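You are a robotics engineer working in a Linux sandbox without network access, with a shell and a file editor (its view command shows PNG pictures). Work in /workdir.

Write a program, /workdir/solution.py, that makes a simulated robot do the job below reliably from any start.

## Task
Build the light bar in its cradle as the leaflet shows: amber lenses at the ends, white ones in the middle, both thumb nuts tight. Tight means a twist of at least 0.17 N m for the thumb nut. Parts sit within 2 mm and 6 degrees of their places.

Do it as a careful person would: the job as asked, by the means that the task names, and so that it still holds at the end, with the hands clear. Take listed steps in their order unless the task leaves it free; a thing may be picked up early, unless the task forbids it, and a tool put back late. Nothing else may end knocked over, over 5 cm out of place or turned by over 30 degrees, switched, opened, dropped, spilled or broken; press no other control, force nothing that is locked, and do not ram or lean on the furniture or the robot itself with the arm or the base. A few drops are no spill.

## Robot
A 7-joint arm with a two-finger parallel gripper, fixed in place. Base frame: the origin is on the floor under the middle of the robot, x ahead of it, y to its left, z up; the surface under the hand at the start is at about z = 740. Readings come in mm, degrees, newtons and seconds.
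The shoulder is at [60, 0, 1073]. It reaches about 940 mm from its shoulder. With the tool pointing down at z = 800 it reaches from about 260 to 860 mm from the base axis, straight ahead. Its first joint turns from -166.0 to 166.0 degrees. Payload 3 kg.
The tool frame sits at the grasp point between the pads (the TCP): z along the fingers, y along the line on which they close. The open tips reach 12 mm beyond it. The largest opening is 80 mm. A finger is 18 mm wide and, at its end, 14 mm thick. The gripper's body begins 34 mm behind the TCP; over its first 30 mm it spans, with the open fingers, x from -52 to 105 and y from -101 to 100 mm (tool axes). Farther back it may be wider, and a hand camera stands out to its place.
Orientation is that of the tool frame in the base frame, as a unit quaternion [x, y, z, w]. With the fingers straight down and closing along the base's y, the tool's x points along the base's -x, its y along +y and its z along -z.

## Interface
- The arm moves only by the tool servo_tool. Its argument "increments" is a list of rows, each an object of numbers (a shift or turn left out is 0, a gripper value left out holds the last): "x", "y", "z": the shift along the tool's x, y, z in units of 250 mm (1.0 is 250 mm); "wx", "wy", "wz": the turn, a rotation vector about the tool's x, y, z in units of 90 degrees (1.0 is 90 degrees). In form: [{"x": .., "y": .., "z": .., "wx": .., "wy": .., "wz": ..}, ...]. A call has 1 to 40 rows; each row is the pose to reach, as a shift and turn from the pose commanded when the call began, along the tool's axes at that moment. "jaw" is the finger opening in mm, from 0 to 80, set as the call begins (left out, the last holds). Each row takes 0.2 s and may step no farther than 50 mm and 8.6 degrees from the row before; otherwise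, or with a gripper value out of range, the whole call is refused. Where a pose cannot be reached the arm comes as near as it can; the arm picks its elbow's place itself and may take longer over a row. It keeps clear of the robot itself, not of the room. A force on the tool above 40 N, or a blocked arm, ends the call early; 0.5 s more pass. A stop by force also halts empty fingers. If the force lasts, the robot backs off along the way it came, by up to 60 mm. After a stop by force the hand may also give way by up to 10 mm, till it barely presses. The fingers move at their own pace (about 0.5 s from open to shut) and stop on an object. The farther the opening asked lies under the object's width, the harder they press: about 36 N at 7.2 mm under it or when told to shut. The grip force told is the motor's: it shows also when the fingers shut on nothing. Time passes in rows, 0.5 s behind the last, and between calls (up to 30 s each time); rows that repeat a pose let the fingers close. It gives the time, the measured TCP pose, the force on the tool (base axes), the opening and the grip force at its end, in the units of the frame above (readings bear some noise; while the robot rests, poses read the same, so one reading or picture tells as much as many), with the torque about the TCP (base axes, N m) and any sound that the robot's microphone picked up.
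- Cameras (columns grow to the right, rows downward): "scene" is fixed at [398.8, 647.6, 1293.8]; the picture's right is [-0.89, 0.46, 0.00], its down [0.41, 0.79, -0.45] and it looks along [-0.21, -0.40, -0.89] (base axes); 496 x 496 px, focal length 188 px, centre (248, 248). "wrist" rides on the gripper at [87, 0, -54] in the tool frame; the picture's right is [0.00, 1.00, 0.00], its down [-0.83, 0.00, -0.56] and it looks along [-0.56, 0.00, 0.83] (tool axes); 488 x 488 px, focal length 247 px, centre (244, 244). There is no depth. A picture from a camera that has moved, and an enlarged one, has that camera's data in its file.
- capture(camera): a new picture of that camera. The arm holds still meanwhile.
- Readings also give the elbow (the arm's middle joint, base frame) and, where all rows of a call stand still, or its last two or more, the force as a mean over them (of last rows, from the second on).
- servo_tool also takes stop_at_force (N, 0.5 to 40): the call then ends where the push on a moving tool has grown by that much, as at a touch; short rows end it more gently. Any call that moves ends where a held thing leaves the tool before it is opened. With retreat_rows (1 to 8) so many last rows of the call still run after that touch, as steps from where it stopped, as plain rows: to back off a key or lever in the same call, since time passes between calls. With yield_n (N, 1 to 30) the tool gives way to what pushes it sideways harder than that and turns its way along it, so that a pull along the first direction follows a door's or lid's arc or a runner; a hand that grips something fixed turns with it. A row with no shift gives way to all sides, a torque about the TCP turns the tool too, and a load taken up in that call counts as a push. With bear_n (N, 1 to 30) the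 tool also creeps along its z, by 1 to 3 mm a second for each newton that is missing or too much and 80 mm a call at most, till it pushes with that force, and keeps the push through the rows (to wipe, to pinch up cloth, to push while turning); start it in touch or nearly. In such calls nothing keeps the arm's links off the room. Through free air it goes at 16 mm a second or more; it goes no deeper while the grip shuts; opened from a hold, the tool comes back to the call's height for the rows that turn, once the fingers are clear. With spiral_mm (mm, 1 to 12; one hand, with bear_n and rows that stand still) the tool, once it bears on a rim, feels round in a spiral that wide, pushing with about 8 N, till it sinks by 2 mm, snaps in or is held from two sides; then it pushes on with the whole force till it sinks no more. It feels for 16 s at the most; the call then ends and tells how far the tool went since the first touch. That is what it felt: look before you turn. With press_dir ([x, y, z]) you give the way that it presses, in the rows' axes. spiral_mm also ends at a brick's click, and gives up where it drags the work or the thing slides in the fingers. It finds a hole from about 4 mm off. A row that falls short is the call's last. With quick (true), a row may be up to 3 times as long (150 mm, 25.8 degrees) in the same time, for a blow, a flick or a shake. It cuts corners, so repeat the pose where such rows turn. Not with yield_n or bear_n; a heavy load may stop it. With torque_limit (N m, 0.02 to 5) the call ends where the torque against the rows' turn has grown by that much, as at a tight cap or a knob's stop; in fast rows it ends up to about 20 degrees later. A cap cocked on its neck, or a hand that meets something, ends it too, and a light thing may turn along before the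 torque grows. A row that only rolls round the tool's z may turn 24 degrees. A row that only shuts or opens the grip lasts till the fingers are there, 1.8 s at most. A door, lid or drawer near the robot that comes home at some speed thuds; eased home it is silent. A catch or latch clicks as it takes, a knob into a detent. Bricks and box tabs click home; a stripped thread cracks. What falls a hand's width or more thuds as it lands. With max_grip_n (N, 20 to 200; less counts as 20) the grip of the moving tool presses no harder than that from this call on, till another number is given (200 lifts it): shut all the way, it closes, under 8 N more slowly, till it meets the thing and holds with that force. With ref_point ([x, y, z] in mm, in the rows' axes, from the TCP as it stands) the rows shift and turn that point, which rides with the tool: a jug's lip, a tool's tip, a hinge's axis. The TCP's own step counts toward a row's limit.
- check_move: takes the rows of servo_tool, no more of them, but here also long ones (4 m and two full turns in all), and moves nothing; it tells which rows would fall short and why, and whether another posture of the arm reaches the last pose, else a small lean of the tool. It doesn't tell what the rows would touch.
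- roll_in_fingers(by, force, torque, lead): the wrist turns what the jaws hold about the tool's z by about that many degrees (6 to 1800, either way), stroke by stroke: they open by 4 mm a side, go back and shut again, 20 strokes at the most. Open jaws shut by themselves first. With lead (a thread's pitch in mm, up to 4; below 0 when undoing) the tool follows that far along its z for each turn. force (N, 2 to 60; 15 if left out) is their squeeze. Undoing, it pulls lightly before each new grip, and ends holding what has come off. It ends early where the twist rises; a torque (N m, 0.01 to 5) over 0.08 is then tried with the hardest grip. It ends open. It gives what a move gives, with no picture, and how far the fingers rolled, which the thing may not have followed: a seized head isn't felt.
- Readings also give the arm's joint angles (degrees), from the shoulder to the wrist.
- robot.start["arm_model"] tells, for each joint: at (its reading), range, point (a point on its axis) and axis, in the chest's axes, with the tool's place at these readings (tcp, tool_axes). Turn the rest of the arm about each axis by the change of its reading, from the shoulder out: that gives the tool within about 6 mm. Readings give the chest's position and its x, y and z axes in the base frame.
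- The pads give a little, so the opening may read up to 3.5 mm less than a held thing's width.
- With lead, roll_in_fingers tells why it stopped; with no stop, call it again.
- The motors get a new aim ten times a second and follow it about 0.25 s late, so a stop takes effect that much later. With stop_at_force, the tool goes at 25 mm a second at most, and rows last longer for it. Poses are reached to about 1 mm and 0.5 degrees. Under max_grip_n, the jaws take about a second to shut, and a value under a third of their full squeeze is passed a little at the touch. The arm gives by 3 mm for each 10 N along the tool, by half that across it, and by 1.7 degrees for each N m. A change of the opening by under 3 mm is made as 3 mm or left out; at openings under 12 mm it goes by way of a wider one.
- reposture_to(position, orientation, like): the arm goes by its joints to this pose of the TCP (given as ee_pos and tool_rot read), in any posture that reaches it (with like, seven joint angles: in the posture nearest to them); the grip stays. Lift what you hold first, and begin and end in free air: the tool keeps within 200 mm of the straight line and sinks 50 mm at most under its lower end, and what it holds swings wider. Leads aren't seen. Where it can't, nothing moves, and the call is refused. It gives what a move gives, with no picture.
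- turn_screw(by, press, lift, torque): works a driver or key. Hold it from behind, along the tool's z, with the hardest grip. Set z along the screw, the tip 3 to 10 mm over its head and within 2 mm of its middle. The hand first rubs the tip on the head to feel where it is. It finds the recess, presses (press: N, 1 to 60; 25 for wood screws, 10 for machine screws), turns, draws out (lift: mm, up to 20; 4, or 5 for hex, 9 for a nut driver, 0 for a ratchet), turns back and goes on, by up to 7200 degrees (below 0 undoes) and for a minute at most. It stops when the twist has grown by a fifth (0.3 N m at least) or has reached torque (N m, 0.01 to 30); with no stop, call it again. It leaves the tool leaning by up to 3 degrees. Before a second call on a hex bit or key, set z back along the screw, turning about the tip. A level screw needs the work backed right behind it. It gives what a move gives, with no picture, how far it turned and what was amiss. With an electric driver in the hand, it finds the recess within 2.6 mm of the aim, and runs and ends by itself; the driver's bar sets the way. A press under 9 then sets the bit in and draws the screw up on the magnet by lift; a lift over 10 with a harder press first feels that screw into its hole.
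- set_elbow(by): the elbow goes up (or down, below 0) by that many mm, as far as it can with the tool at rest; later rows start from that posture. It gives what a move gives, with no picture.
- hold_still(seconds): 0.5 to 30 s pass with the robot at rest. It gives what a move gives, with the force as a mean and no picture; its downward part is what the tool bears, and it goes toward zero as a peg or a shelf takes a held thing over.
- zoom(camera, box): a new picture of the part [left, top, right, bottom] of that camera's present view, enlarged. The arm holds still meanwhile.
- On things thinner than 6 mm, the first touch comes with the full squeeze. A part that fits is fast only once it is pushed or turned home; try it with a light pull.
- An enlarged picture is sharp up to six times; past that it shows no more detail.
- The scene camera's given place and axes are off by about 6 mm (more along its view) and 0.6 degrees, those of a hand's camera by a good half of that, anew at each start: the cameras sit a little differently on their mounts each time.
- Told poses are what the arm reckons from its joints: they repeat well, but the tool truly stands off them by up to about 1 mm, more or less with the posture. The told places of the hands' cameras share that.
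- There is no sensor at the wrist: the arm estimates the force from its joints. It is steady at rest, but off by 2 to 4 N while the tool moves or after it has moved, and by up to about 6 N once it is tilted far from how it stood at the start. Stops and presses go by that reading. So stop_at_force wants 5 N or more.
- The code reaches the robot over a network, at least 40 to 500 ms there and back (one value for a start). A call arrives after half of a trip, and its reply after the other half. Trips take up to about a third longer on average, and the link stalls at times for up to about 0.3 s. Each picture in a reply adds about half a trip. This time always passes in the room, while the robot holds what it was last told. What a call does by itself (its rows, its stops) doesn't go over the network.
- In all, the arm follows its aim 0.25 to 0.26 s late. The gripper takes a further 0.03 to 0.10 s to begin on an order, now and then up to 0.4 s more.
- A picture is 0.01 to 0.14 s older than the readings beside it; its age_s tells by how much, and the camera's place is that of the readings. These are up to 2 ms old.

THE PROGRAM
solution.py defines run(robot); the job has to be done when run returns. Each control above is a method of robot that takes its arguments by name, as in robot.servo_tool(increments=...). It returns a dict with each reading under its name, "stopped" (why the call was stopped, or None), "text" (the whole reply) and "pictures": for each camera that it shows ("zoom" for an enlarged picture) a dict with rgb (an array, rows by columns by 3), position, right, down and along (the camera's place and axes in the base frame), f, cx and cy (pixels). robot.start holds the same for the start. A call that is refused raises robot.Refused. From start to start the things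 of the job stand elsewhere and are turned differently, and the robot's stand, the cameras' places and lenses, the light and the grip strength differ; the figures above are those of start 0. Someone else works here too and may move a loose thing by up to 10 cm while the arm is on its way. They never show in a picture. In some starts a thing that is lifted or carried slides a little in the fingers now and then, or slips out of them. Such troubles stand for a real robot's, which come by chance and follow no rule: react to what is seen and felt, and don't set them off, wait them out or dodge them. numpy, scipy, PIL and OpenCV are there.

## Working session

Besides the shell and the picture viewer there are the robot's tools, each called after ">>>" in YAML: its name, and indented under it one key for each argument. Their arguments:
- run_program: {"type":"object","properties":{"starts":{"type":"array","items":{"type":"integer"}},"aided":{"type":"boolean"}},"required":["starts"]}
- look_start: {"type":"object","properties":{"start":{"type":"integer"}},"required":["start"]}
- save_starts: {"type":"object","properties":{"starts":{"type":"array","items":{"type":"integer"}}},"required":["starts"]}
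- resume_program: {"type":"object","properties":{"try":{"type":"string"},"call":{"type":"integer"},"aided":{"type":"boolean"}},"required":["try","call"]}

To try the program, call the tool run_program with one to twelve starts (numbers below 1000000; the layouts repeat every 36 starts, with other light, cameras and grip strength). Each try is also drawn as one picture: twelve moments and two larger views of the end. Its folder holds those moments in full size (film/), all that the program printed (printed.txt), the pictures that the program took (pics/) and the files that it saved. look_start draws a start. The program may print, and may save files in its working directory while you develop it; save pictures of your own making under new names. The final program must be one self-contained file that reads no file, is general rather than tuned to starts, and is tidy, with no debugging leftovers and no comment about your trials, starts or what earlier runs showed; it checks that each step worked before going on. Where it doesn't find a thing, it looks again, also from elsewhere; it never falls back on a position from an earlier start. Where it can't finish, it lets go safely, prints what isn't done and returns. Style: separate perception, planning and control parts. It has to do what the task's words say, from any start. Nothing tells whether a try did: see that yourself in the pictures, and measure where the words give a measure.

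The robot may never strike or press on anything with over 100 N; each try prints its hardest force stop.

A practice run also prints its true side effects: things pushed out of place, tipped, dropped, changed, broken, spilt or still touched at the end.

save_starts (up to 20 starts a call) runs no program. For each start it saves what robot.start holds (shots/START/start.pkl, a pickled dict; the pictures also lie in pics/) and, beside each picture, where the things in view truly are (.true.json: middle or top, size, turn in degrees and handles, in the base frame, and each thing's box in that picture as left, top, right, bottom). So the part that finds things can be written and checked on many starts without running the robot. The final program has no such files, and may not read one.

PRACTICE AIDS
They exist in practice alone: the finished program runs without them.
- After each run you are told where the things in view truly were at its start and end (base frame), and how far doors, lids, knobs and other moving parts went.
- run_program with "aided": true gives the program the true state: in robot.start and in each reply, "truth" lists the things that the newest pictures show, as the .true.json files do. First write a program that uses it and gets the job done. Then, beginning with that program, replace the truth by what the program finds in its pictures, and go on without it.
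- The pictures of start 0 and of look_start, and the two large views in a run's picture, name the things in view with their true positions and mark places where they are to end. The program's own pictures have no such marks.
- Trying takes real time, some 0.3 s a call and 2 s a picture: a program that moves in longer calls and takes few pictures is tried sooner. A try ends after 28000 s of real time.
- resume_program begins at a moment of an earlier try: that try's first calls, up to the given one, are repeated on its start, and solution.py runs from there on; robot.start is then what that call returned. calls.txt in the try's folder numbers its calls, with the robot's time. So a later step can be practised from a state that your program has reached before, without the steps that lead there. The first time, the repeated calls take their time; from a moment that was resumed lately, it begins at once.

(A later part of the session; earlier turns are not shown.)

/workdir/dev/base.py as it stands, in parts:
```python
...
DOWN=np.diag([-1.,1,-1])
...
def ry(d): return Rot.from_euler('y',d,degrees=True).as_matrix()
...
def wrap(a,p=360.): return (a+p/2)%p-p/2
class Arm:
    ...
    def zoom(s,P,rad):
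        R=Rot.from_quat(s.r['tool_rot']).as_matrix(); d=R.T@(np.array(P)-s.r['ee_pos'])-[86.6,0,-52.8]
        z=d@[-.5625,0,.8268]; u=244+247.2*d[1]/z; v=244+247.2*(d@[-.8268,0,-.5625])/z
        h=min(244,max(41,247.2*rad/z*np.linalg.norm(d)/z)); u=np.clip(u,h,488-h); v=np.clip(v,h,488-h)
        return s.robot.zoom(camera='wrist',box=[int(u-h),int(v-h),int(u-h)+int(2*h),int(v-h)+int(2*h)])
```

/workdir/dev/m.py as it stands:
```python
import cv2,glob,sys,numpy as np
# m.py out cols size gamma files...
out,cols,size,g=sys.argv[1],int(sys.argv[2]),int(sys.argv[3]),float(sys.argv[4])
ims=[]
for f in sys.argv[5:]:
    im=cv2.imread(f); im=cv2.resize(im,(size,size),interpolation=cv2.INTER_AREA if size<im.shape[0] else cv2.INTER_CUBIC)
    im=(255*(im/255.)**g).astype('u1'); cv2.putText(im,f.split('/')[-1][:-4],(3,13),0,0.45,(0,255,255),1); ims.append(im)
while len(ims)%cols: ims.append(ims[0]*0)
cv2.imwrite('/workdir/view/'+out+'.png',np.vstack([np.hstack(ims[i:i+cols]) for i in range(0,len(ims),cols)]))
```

```bash
cd /workdir; cat > dev/geo.py <<'E'
import numpy as np, cv2, json
from scipy.spatial.transform import Rotation as Rot
from scipy.ndimage import gaussian_filter1d
def rz(d): return Rot.from_euler('z',d,degrees=True).as_matrix()
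MOUNT=np.array([[0,1,0],[-.8268,0,-.5625],[-.5625,0,.8268]]).T
class Pic:
    def __init__(s,f):
        d=json.load(open(f+'.json')); s.bgr=cv2.imread(f+'.png'); s.im=np.log(s.bgr.astype('f4')+20)
        s.p0=np.array(d['position']); s.R0=np.array([d['right'],d['down'],d['along']]).T; s.f=d['f']; s.c=np.array([d['cx'],d['cy']])-.5; s.cal(np.zeros(6)); s.name=f
    def cal(s,c):
        s.p=s.p0+s.R0@MOUNT.T@c[:3]; s.R=s.R0@Rot.from_rotvec(c[3:6],degrees=True).as_matrix(); return s
    def proj(s,P):
        q=(P-s.p)@s.R; return s.c+s.f*q[...,:2]/np.maximum(q[...,2:],1)
    def ray(s,uv): return np.append((np.array(uv)-s.c)/s.f,1)@s.R.T
    def plane(s,o,ex,ey,hx,hy,res):
        X,Y=np.meshgrid(np.arange(-hx,hx+1e-6,res),np.arange(hy,-hy-1e-6,-res))
        uv=s.proj(o+X[...,None]*ex+Y[...,None]*ey).astype('f4')
        return cv2.remap(s.bgr,uv[...,0],uv[...,1],cv2.INTER_CUBIC)
def measure(pic,E,reach):
    uv=pic.proj(E); d=uv[:,1]-uv[:,0]; n=np.stack([-d[:,1],d[:,0]],1); n/=np.linalg.norm(n,axis=1,keepdims=True)+1e-9
    t=np.linspace(0,1,15); o=np.arange(-reach-3,reach+3.01,.5)
    g=(uv[:,0,None,None]+t[None,:,None,None]*d[:,None,None]+o[None,None,:,None]*n[:,None,None]).astype('f4')
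    ok=(g.min((1,2,3))>0)&(g.max((1,2,3))<pic.im.shape[0]-1)
    g=g.reshape(-1,len(o),2)
    pr=cv2.remap(pic.im,g[...,0],g[...,1],cv2.INTER_LINEAR).reshape(len(E),15,len(o),3).mean(1)
    m=np.linalg.norm(gaussian_filter1d(pr,2,axis=1,order=1),axis=2)*2
    pk=(m[:,1:-1]>=m[:,2:])&(m[:,1:-1]>m[:,:-2])
    sc=np.minimum(m[:,1:-1],.04)*pk*np.exp(-.5*(o[1:-1]/reach*1.2)**2)*(abs(o[1:-1])<=reach)
    i=sc.argmax(1)+1; r=np.arange(len(E)); a,b,c=m[r,i-1],m[r,i],m[r,i+1]
    off=o[i]+.5*.5*(a-c)/(a-2*b+c-1e-9)
    return uv.mean(1)+off[:,None]*n,n,ok&(b>.008)&(sc.max(1)>0)
def fit(x,free,build,reaches=(20,12,8,5,3,3),show=None):
    x=dict(x)
    for reach in reaches:
        ms=[measure(p,E,reach) for p,E in build(x)]
        def res(x): return np.concatenate([(((p.proj(E).mean(1)-m[0])*m[1]).sum(1))[m[2]] for (p,E),m in zip(build(x),ms)])
        for it in range(4):
            r=res(x); J=np.array([(res({**x,k:x[k]+1e-3})-r)/1e-3 for k in free]).T
            w=1/(1+(r/(reach/5))**2); H=J.T@(J*w[:,None])+np.eye(len(free))*.5
            for k,d in zip(free,np.linalg.solve(H,-J.T@(w*r))): x[k]+=d
    print('n',len(r),'med px',np.median(abs(r)).round(2),{k:round(float(x[k]),2) for k in free})
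    if show:
        ims=[]
        for p,E in build(x):
            im=cv2.resize((255*(p.bgr/255.)**.7).astype('u1'),(496,496)); k=496/p.bgr.shape[0]
            for a,b in (p.proj(E)+.5)*k-.5: cv2.line(im,tuple((a*16).astype(int).clip(-1e5,1e5).astype(int).tolist()),tuple((b*16).astype(int).clip(-1e5,1e5).astype(int).tolist()),(0,0,255),1,cv2.LINE_AA,4)
            ims.append(im)
        while len(ims)%4: ims.append(ims[0]*0)
        cv2.imwrite(f'/workdir/view/{show}.png',np.vstack([np.hstack(ims[i:i+4]) for i in range(0,len(ims),4)]))
    return x
def seg(a,b,n=3,m=.08):
    a=np.array(a,float);b=np.array(b,float);t=np.linspace(m,1-m,n+1); P=a+t[:,None]*(b-a); return list(np.stack([P[:-1],P[1:]],1))
def rect(hx,hy,z,n=3,m=.08,cam=None,side=1,cx=0):
    c=[(hx,-hy),(hx,hy),(-hx,hy),(-hx,-hy)]; N=[(1,0),(0,1),(-1,0),(0,-1)]; E=[]
    for i in range(4):
        if cam is not None and side*(np.dot(cam[:2]-[cx,0],N[i])-(30 if side>0 else 10))<0: continue
        E+=seg((c[i][0]+cx,c[i][1],z),(c[(i+1)%4][0]+cx,c[(i+1)%4][1],z),n,m)
    return E
def circ(r,z,c=(0,0),n=16):
    a=np.arange(n)*2*np.pi/n; u=np.stack([np.cos(a),np.sin(a),0*a],1); t=np.stack([-np.sin(a),np.cos(a),0*a],1)*r*.08
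    P=u*r+[c[0],c[1],z]; return list(np.stack([P-t,P+t],1))
E
cat > dev/g1.py <<'E'
import sys; sys.path.insert(0,'dev')
from geo import *
L=lambda ns:[Pic(f'runs/007_start2/pics/{n:03d}_zoom') for n in ns]
led=L([55,57,60,62]); drv=L([32,34,37,40])
C=['c0','c1','c2','c3','c4','c5']
x=dict(c0=0,c1=-3,c2=0,c3=0,c4=0,c5=0,lx=361,ly=467,la=111,lz=0,dx=442,dy=-225,da=0,dz=0,lh=10,ys=8,yz=14,bx=15,by=11,k=0,dot=15,dr=1.75,ddot=16)
def build(x,full=True):
    c=np.array([x[k] for k in C]); out=[]
    for p in led:
        cam=rz(111).T@(p.p0-[361,467,740]); p.cal(c)
        E=rect(20,20,x['lh'])+rect(20,20,0,cam=cam)
        if FULL: E+=rect(x['ys'],x['ys'],x['yz'])+circ(x['dr'],x['lh']+.1,(x['dot'],0),8)+circ(x['dr'],x['lh']+.1,(-x['dot'],0),8)
        out.append((p,np.array(E)@rz(x['la']).T+[x['lx'],x['ly'],740+x['lz']]))
    for p in drv:
        cam=(p.p0-[442,-225,740]); p.cal(c)
        E=rect(18,22,26)+rect(18,22,0,cam=cam)
        if FULL: E+=rect(x['bx'],x['by'],26.1)+circ(x['dr'],26.1,(0,x['ddot']),8)+circ(x['dr'],26.1,(0,-x['ddot']),8)
        out.append((p,np.array(E)@rz(x['da']).T+[x['dx'],x['dy'],740+x['dz']]))
    return out
FULL=False
x.update(c0=-3,c2=0)
x=fit(x,C[:3],build,(40,30,20,12))
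x=fit(x,C+['lx','ly','la','dx','dy','da','lh'],build)
FULL=True
x=fit(x,C+['lx','ly','la','dx','dy','da','lh','dz','ys','yz','bx','by','dot','dr','ddot'],build,(10,6,4,3,3),show='a')
E
python3 dev/g1.py
```

```text
n 120 med px 0.98 {'c0': 1.24, 'c1': -4.07, 'c2': -6.24}
n 120 med px 0.29 {'c0': 1.56, 'c1': -3.64, 'c2': -5.77, 'c3': -0.3, 'c4': -0.22, 'c5': -0.09, 'lx': 361.53, 'ly': 467.23, 'la': 110.58, 'dx': 442.25, 'dy': -224.88, 'da': 0.36, 'lh': 9.99}
n 344 med px 0.29 {'c0': 1.55, 'c1': -4.1, 'c2': -5.96, 'c3': -0.31, 'c4': -0.02, 'c5': -0.03, 'lx': 361.55, 'ly': 467.36, 'la': 110.61, 'dx': 442.28, 'dy': -224.87, 'da': 0.4, 'lh': 10.14, 'dz': 0.39, 'ys': 8.06, 'yz': 14.15, 'bx': 15.02, 'by': 11.03, 'dot': 16.01, 'dr': 1.83, 'ddot': 17.0}
```

View /workdir/view/a.png

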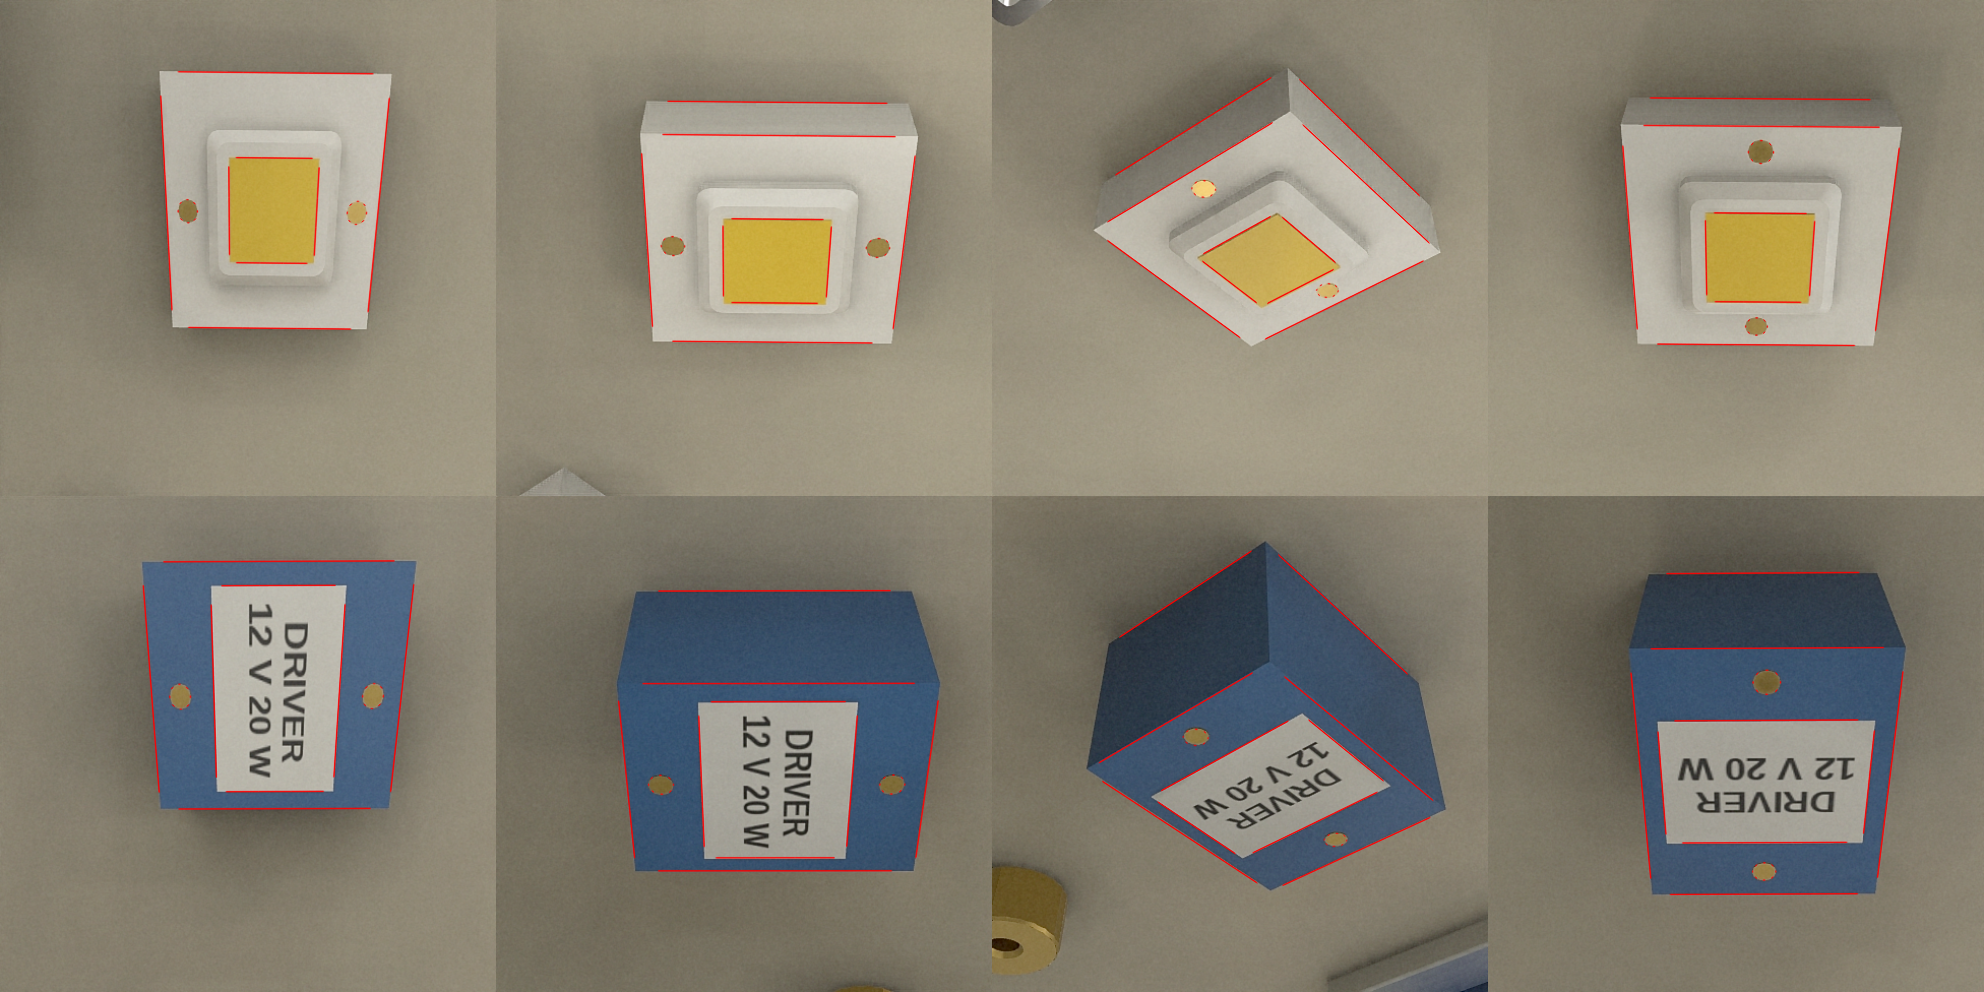

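```bash
cd /workdir; cat >> dev/base.py <<'E'
    def post(s,p,yaw,tilt=0):
        R=rz(yaw)@DOWN@ry(tilt); p=np.array(p,float); q=KIN.solve(p,R)
        if q is None: print('no ik',p,yaw,tilt); return None
        try: s.r=s.robot.reposture_to(position=p.tolist(),orientation=Rot.from_matrix(R).as_quat().tolist(),like=q.tolist())
        except s.robot.Refused as e: print('refused',p,yaw,e); return None
        s.p,s.R,s.tilt=p,R,tilt; g=q[0]+q[2]-q[6]; s.yaw=g+wrap(yaw-g)
        print('post',s.r['time_s'],(s.r['ee_pos']-p).round(1),(s.r['joint angles']-q).round(0),s.r['stopped'])
        return s.r
def turn(axis,deg): return cv2.Rodrigues(np.asarray(axis,float)*np.radians(deg))[0]
class Kin:
    def __init__(s,start):
        m=start['arm_model']; o=np.array(start['chest position'])
        s.at=np.array(m['at']); s.lo,s.hi=np.array(m['range']).T; s.pt=np.array(m['point'])+o; s.ax=np.array(m['axis']); s.tcp=np.array(m['tcp'])+o; s.R=np.array(m['tool_axes']).T
    def fk(s,q):
        R,t=np.eye(3),np.zeros(3); P=[];A=[]
        for p,a,d in zip(s.pt,s.ax,q-s.at):
            P.append(R@p+t);A.append(R@a); Rn=R@turn(a,d); t=t+R@p-Rn@p; R=Rn
        return R@s.tcp+t,R@s.R,np.array(P),np.array(A)
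    def solve(s,p,R,swing=0):
        az=np.degrees(np.arctan2(p[1],p[0]-60)); yaw=np.degrees(np.arctan2(-R[0,1],R[1,1]))
        q=np.array([az,25,swing,120,0,35,wrap(az-yaw+45)-45]); f=[0,1,3,4,5,6]
        for i in range(40):
            t,Rq,P,A=s.fk(q); e=np.r_[p-t,300*cv2.Rodrigues(R@Rq.T)[0].ravel()]
            if np.linalg.norm(e)<.3: return q if (q>s.lo).all() and (q<s.hi).all() else None
            J=np.c_[np.cross(A,t-P),300*A].T[:,f]; d=np.degrees(np.linalg.solve(J.T@J+25*np.eye(6),J.T@e)); q[f]+=d*min(1,20/abs(d).max())
import pickle
KIN=Kin(pickle.load(open('/workdir/shots/0/start.pkl','rb')))
E
cat > /tmp/t.py <<'E'
exec(open('dev/base.py').read())
for tilt in (0,10,20,25,30,35,40,45):
    o=[]
    for off in (0,20,45):
        r=700
        while (q:=KIN.solve(np.array([60+r+2,0,754.]),rz(180-off)@DOWN@ry(tilt))) is not None and q[3]>33: r+=2
        o.append(r)
    for off in (0,20,45):
        r=330
        while KIN.solve(np.array([60+r-2,0,754.]),rz(off)@DOWN@ry(tilt)) is not None: r-=2
        o.append(r)
    print(tilt,o)
E
python3 /tmp/t.py
cat > dev/e2.py <<'E'
def run(robot):
    a=Arm(robot); seen={}
    def look(c,yaw,off,h,rad,side=0,tilt=0):
        R=rz(yaw)@DOWN
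        if a.post(np.array([c[0],c[1],740+h])-R[:,0]*off+R[:,1]*side,yaw,tilt):
            a.zoom(c,rad)
    a.post([450,60,900],90)
    hs=np.array([332,56,762.]); u=rz(93)[:,0]
    look(hs-125*u+[0,0,15],-90,10,110,55); look(hs-125*u+[0,0,15],0,0,110,55); look(hs-125*u+[0,0,15],90,0,110,55);look(hs+125*u+[0,0,15],180,-60,110,55)
    cr=np.array([450,53,750.]); u=rz(90)[:,0]
    look(cr,0,60,180,200)
    for s in (1,-1):
        look(cr+s*145*u,0,87,130,60);look(cr+s*145*u,90,0,110,60);look(cr+s*145*u,-70,0,110,60)
    cv=np.array([585,75,777.]); u=rz(86)[:,0]
    look(cv,0,0,200,170)
    look(cv-115*u,90,0,100,55); look(cv-115*u,90,87,140,55);look(cv+115*u,90,0,100,55)
    n=np.array([525,-203,746.])
    look(n,90,87,100,25);look(n,90,0,70,25);look(n,0,-10,60,25)
    a.post([450,-100,900],0)
    for p,y,t in [([520,-250,900],0,20),([450,50,880],0,10),([520,50,950],0,-35)]:
        a.post(p,y,t)
        for t in robot.capture(camera='wrist')['truth']: seen[(t['name'],tuple(t['centre']))]=t
    for k,t in seen.items():
        if not any(w in k[0] for w in('lens','led','refl')): print(t)
E
cat dev/base.py dev/e2.py > solution.py
```

```text
0 [796, 796, 796, 270, 270, 270]
10 [828, 826, 818, 240, 154, 144]
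20 [854, 850, 836, 204, 198, 182]
25 [864, 860, 844, 184, 182, 174]
30 [874, 868, 850, 164, 162, 162]
35 [880, 876, 856, 142, 142, 146]
40 [884, 880, 860, 120, 122, 126]
45 [886, 882, 862, 98, 100, 106]
```

>>> run_program:
  starts: [2]
  aided: true

```text
start 2: the program ran to its end; ended at 74 s after 38 calls; force stops 0; side effects: none; picture: runs/010_start2/film.png
truly, at the start (base frame, mm): finned heat sink middle [332.0, 56.0, 776.0], turned -87.0 degrees; driver block middle [442.0, -225.0, 753.0], turned 0.0 degrees; square led module middle [346.0, 265.0, 747.0], turned 56.0 degrees; square reflector middle [365.0, 384.0, 748.0], turned 110.0 degrees; amber lens middle [394.0, -371.0, 746.0], turned -44.0 degrees; square led module middle [361.0, 467.0, 747.0], turned 111.0 degrees; square reflector middle [628.0, 473.0, 748.0], turned -143.0 degrees; white lens middle [309.0, -350.0, 746.0], turned -108.0 degrees; square led module middle [462.0, 460.0, 747.0], turned -28.0 degrees; square reflector middle [443.0, 340.0, 748.0], turned -166.0 degrees; white lens middle [473.0, -337.0, 746.0], turned 133.0 degrees; square led module middle [529.0, 354.0, 747.0], turned 46.0 degrees; square reflector middle [711.0, 348.0, 748.0], turned -106.0 degrees; amber lens middle [616.0, -394.0, 746.0], turned 124.0 degrees; window cover middle [585.0, 75.0, 759.0], turned 86.0 degrees; end block middle [595.0, -225.0, 758.0], turned -5.0 degrees
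truly, at the end (base frame, mm): finned heat sink middle [332.0, 56.0, 776.0], turned -87.0 degrees; driver block middle [442.0, -225.0, 753.0], turned 0.0 degrees; square led module middle [346.0, 265.0, 747.0], turned 56.0 degrees; square reflector middle [365.0, 384.0, 748.0], turned 110.0 degrees; amber lens middle [394.0, -371.0, 746.0], turned -44.0 degrees; square led module middle [361.0, 467.0, 747.0], turned 111.0 degrees; square reflector middle [628.0, 473.0, 748.0], turned -143.0 degrees; white lens middle [309.0, -350.0, 746.0], turned -108.0 degrees; square led module middle [462.0, 460.0, 747.0], turned -28.0 degrees; square reflector middle [443.0, 340.0, 748.0], turned -166.0 degrees; white lens middle [473.0, -337.0, 746.0], turned 133.0 degrees; square led module middle [529.0, 354.0, 747.0], turned 46.0 degrees; square reflector middle [711.0, 348.0, 748.0], turned -106.0 degrees; amber lens middle [616.0, -394.0, 746.0], turned 124.0 degrees; window cover middle [585.0, 75.0, 759.0], turned 86.0 degrees; end block middle [595.0, -225.0, 758.0], turned -5.0 degrees
post 3.8 [0.1 0.  0.3] [ 2. -0. -2.  0.  0. -0. -0.] None
no ik [338.54199453 -78.82869184 850.        ] -90 0
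no ik [338.54199453 -68.82869184 850.        ] 0 0
no ik [338.54199453 -68.82869184 850.        ] 90 0
post 6.6 [-0.4  0.1 -0.2] [-4. -0.  4.  0. -0. -0.  0.] None
post 12.2 [ 0.   0.3 -0.1] [ 4. -0. -4.  0. -0. -0.  0.] None
post 14.7 [0.  0.1 0.2] [-3. -0.  3.  0. -2. -0.  1.] None
post 18.5 [-0.2 -0.2  0.2] [-5. -0.  5.  0. -1. -0.  1.] None
post 24.1 [-0.2  0.1  0.1] [ 5. -0. -4.  0.  1. -0. -1.] None
post 28.6 [-0.2 -0.3 -0.1] [ 1. -0. -1. -0.  1.  0. -0.] None
post 32.6 [-0.3 -0.4 -0.2] [-5.  0.  5.  0. -1.  0.  0.] None
post 38.2 [ 0.  -0.1  0. ] [ 3.  0. -3.  0.  0. -0. -0.] None
post 41.2 [ 0.3  0.6 -0.2] [-2.  0.  2. -0. -1.  0.  1.] None
post 45.5 [ 0.  -0.4 -0.4] [-1.  0.  1. -0. -1. -0.  0.] None
post 47.8 [0.  0.1 0.4] [-1. -0.  1.  0. -0. -0.  0.] None
post 50.2 [-0.   0.3 -0.1] [-2.  0.  2.  0. -1. -0.  1.] None
post 53.8 [0.5 0.6 0.4] [ 0. -0. -0. -0.  0. -0. -0.] None
post 55.9 [ 0.5  0.1 -0.2] [-1.  0.  0. -0.  0.  0. -0.] None
post 60.6 [ 0.1  0.2 -0.3] [ 2.  0. -2.  0.  2. -0. -1.] None
post 63.4 [-0.4  0.  -0.2] [-1. -0.  1.  0. -0. -0. -0.] None
post 65.8 [0.  0.1 0.4] [ 1. -0. -1.  0.  0. -0. -0.] None
post 68.7 [-0.3 -0.2  0. ] [-4.  0.  4. -0. -0.  0.  1.] None
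post 73.2 [ 0.1  0.2 -0.1] [ 0. -0. -0.  0.  1.  0. -0.] None
{'name': 'finned heat sink', 'centre': [332.0, 56.0, 776.0], 'size': [300.0, 56.0, 73.0], 'yaw': -87.0, 'tilt': 0, 'foot_top_z': [740.0, 813.0]}
{'name': 'driver block', 'centre': [442.0, -225.0, 753.0], 'size': [36.0, 44.0, 26.0], 'yaw': 0.0, 'tilt': 0, 'foot_top_z': [740.0, 766.0]}
{'name': 'window cover', 'centre': [585.0, 75.0, 759.0], 'size': [300.0, 56.0, 37.0], 'yaw': 86.0, 'tilt': 0, 'foot_top_z': [740.0, 777.0]}
{'name': 'end block', 'centre': [595.0, -225.0, 758.0], 'size': [22.0, 48.0, 35.0], 'yaw': -5.0, 'tilt': 0, 'foot_top_z': [740.0, 775.0]}
```

```bash
cd /workdir; P=runs/010_start2/pics; Z=($(ls $P/*zoom.png)); echo ${#Z[@]}; python3 dev/m.py a 5 380 0.7 ${Z[@]} $(ls $P/*wrist.png | tail -2)
```

```text
15
```

View /workdir/view/a.png

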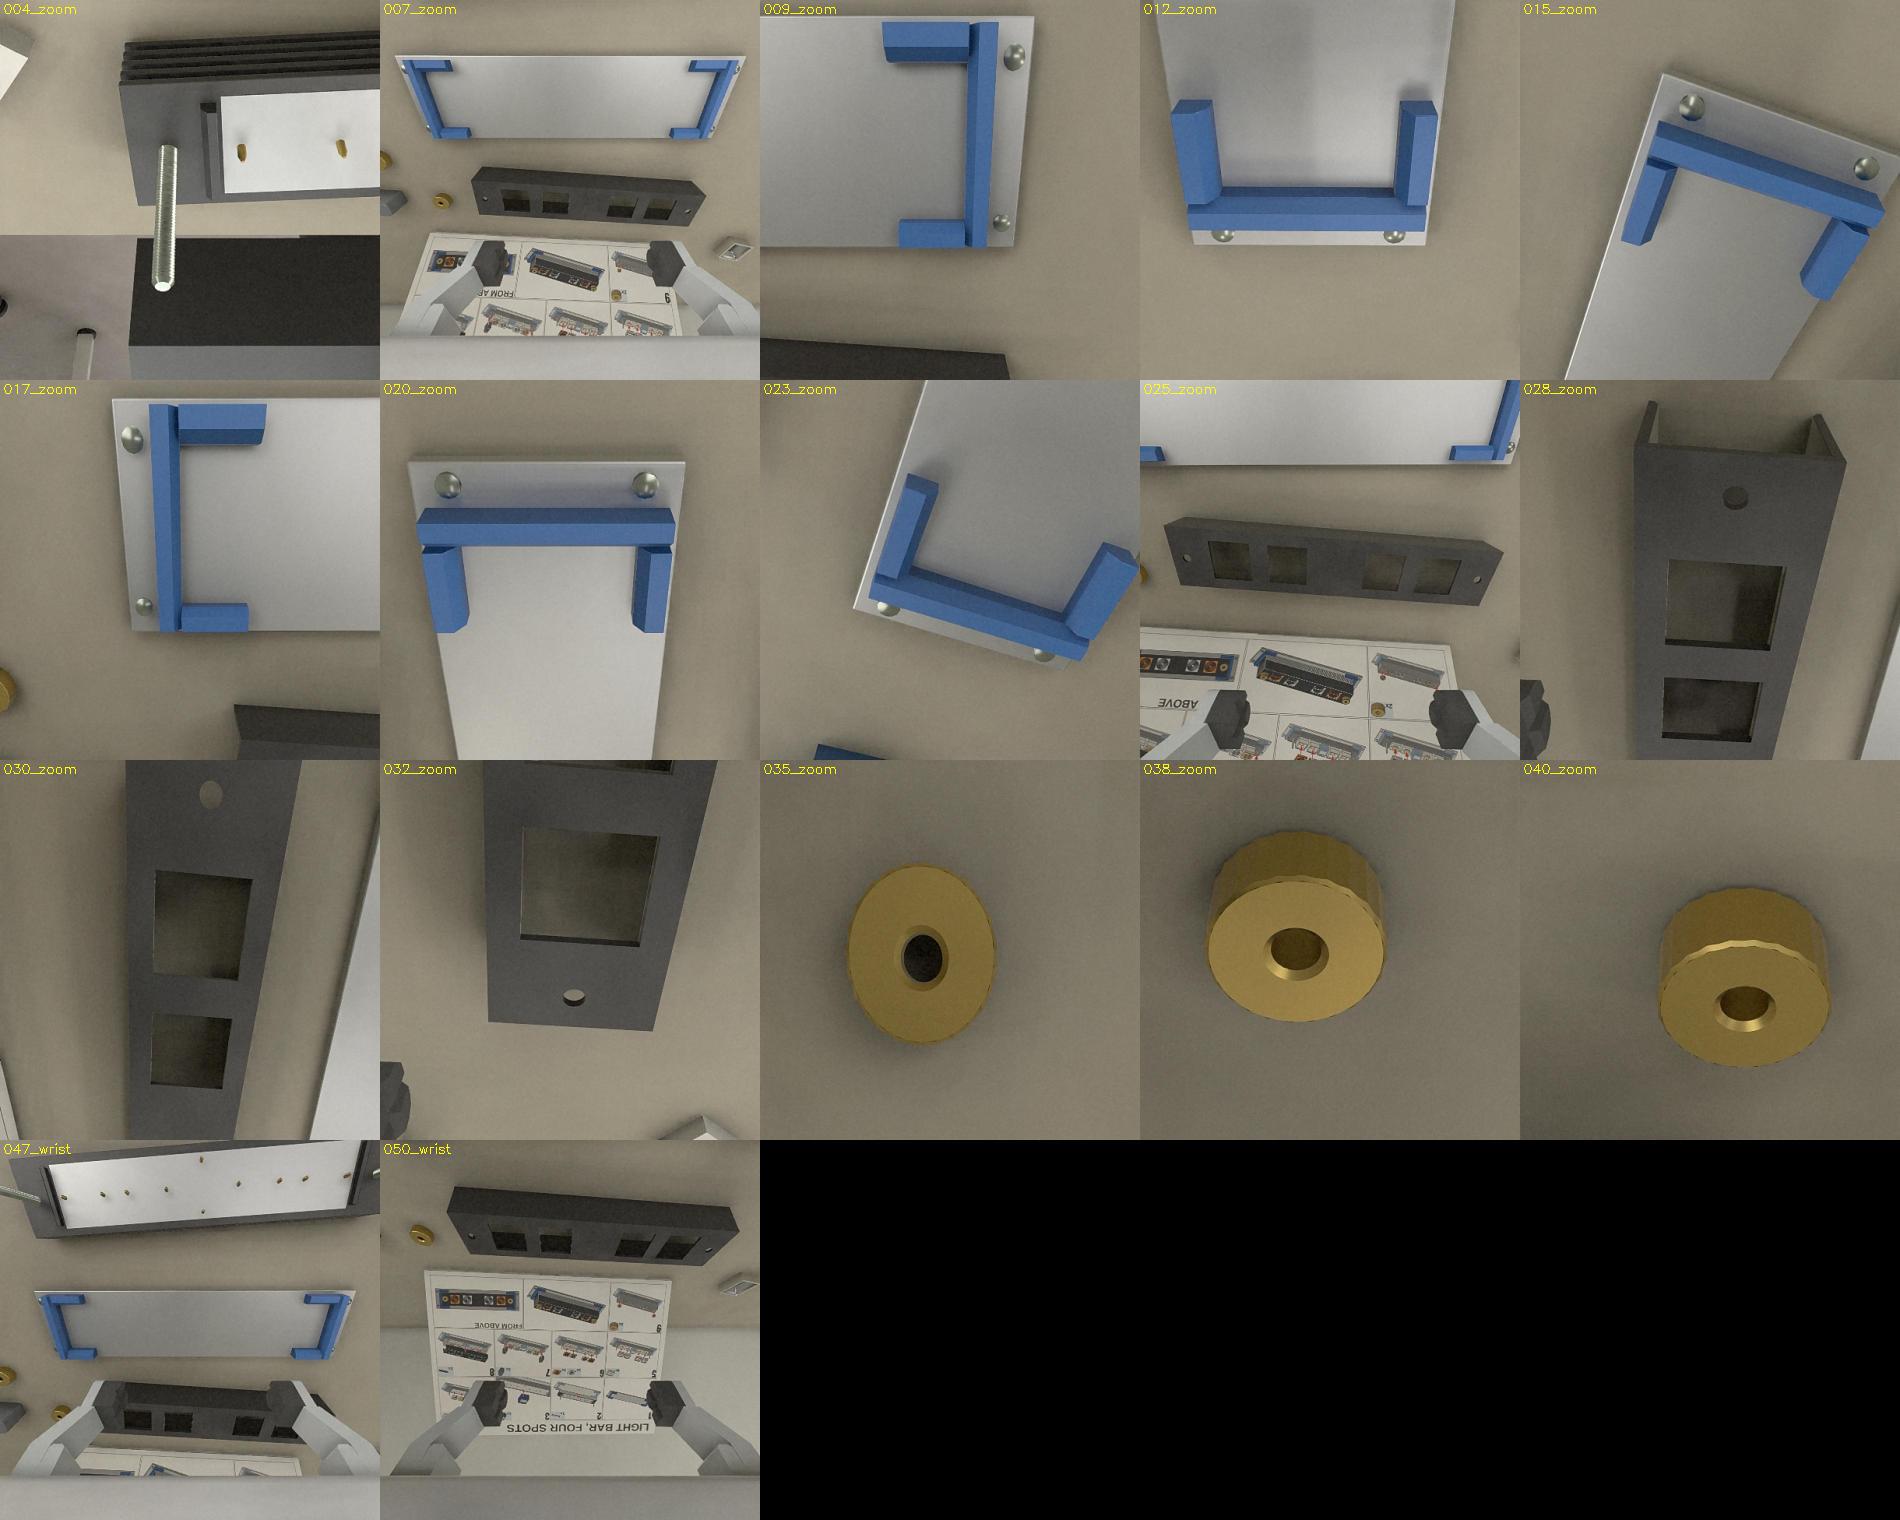

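```bash
cd /workdir; cat > dev/g2.py <<'E'
import sys; sys.path.insert(0,'dev')
from geo import *
CAL=np.array([1.55,-3.9,-6.1,-.31,-.1,-.05])
def tri(*obs):
    A=np.zeros((3,3));b=np.zeros(3)
    for p,uv in obs:
        d=p.ray(uv); d/=np.linalg.norm(d); M=np.eye(3)-np.outer(d,d); A+=M; b+=M@p.p
    return np.linalg.solve(A,b).round(1)
def O(run,n,u,v,s):
    import glob
    return Pic(glob.glob(f'runs/{run:03d}_start2/pics/{n:03d}_*.png')[0][:-4]).cal(CAL),np.array([u%s,v%s])*496/s
def onz(o,z):
    d=o[0].ray(o[1]); return (o[0].p+d*(z-o[0].p[2])/d[2]).round(1)
if __name__=='__main__':
    A=lambda n,u,v:O(10,n,u,v,380)
    print('plate corner',tri(A(20,685,462),A(15,1663,74),A(17,113,399)))
    print('plate corner2',tri(A(20,409,461),A(17,132,630)))
    print('plate corner3',tri(A(9,1035,16),A(12,1425,245)))
    print('side guide top outer',tri(A(20,664,632),A(17,266,404)))
    print('side guide top inner',tri(A(20,645,632),A(17,265,429)))
    print('side guide2 top outer',tri(A(20,438,632),A(17,248,631)))
    print('end guide top outer',tri(A(20,675,523),A(17,149,405)))
    print('end guide top inner',tri(A(20,673,545),A(17,168,405)))
    print('cover',[onz(A(32,u,v),777) for u,v in [(489,1022),(653,1031),(574,998),(563,998),(585,998),(521,940),(640,947),(522,828),(659,836)]])
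    print('cover',[onz(A(30,u,v),777) for u,v in [(211,794),(156,871),(251,880),(153,972),(153,1012),(151,1084)]])
    print('nut',tri(A(35,921,958),A(38,1296,954),A(40,1745,1008)),[onz(A(38,u,v),752) for u,v in [(1208,952),(1384,952),(1263,953),(1329,955)]])
    B=lambda n,u,v:O(8,n,u,v,440)
    loc=lambda P:(rz(93).T@(P-[332,56,740])).round(1)
    for nm,P in [('white',tri(B(5,163,141),B(7,600,164),A(4,221,97))),('white2',tri(B(5,320,131),B(7,763,157),A(4,225,193))),('body',tri(B(5,159,256),B(7,594,247),A(4,119,85))),('stud',tri(B(5,250,234),B(7,690,350),A(4,164,287))),('pin',tri(B(5,239,105),B(7,680,157),A(4,241,162))),('rib',tri(B(5,172,145),B(7,608,179),A(4,205,113)))]: print(nm,loc(P))
E
python3 dev/g2.py
python3 -c "
import cv2,numpy as np
ims=[cv2.imread(f)[y:y+h,x:x+h] for f,x,y,h in [('runs/010_start2/pics/004_zoom.png',140,30,240),('runs/010_start2/pics/004_zoom.png',160,290,110),('runs/008_start2/pics/078_zoom.png',90,190,140),('runs/008_start2/pics/082_zoom.png',190,190,150)]]
cv2.imwrite('view/a.png',(255*(np.hstack([cv2.resize(i,(480,480),interpolation=cv2.INTER_CUBIC) for i in ims])/255.)**.6).astype('u1'))"
```

```text
plate corner [384.5 -30.2 395.3]
plate corner2 [ 504.2 -124.2  745.5]
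plate corner3 [419.7 226.1 746.1]
side guide top outer [423.2 -69.8 759.2]
side guide top inner [429.6 -69.2 758.6]
side guide2 top outer [500.6 -68.8 758.3]
end guide top outer [ 423.4 -109.7  758.4]
end guide top inner [ 423.6 -103.2  759.9]
cover [array([624.5, 225.3, 777. ]), array([567.2, 229.5, 777. ]), array([595.1, 214. , 777. ]), array([598.7, 214. , 777. ]), array([591.4, 214. , 777. ]), array([611.5, 190.1, 777. ]), array([574.8, 192.7, 777. ]), array([609.2, 153.5, 777. ]), array([572.8, 155.7, 777. ])]
cover [array([573.4, -61.2, 777. ]), array([593. , -39.8, 777. ]), array([557.5, -37. , 777. ]), array([596. ,  -4.2, 777. ]), array([596.9,  13. , 777. ]), array([599.9,  50.3, 777. ])]
nut [ 533.9 -202.6  752.9] [array([ 545.6, -202.5,  752. ]), array([ 521.9, -202.6,  752. ]), array([ 538.2, -202.4,  752. ]), array([ 529.3, -202. ,  752. ])]
white [118.6 -20.4  25.5]
white2 [118.3  24.2  25.6]
body [149.9 -25.8  24.6]
stud [136.    1.9  74.7]
pin [112.3   1.4  32.5]
rib [121.5 -17.8  29.2]
```

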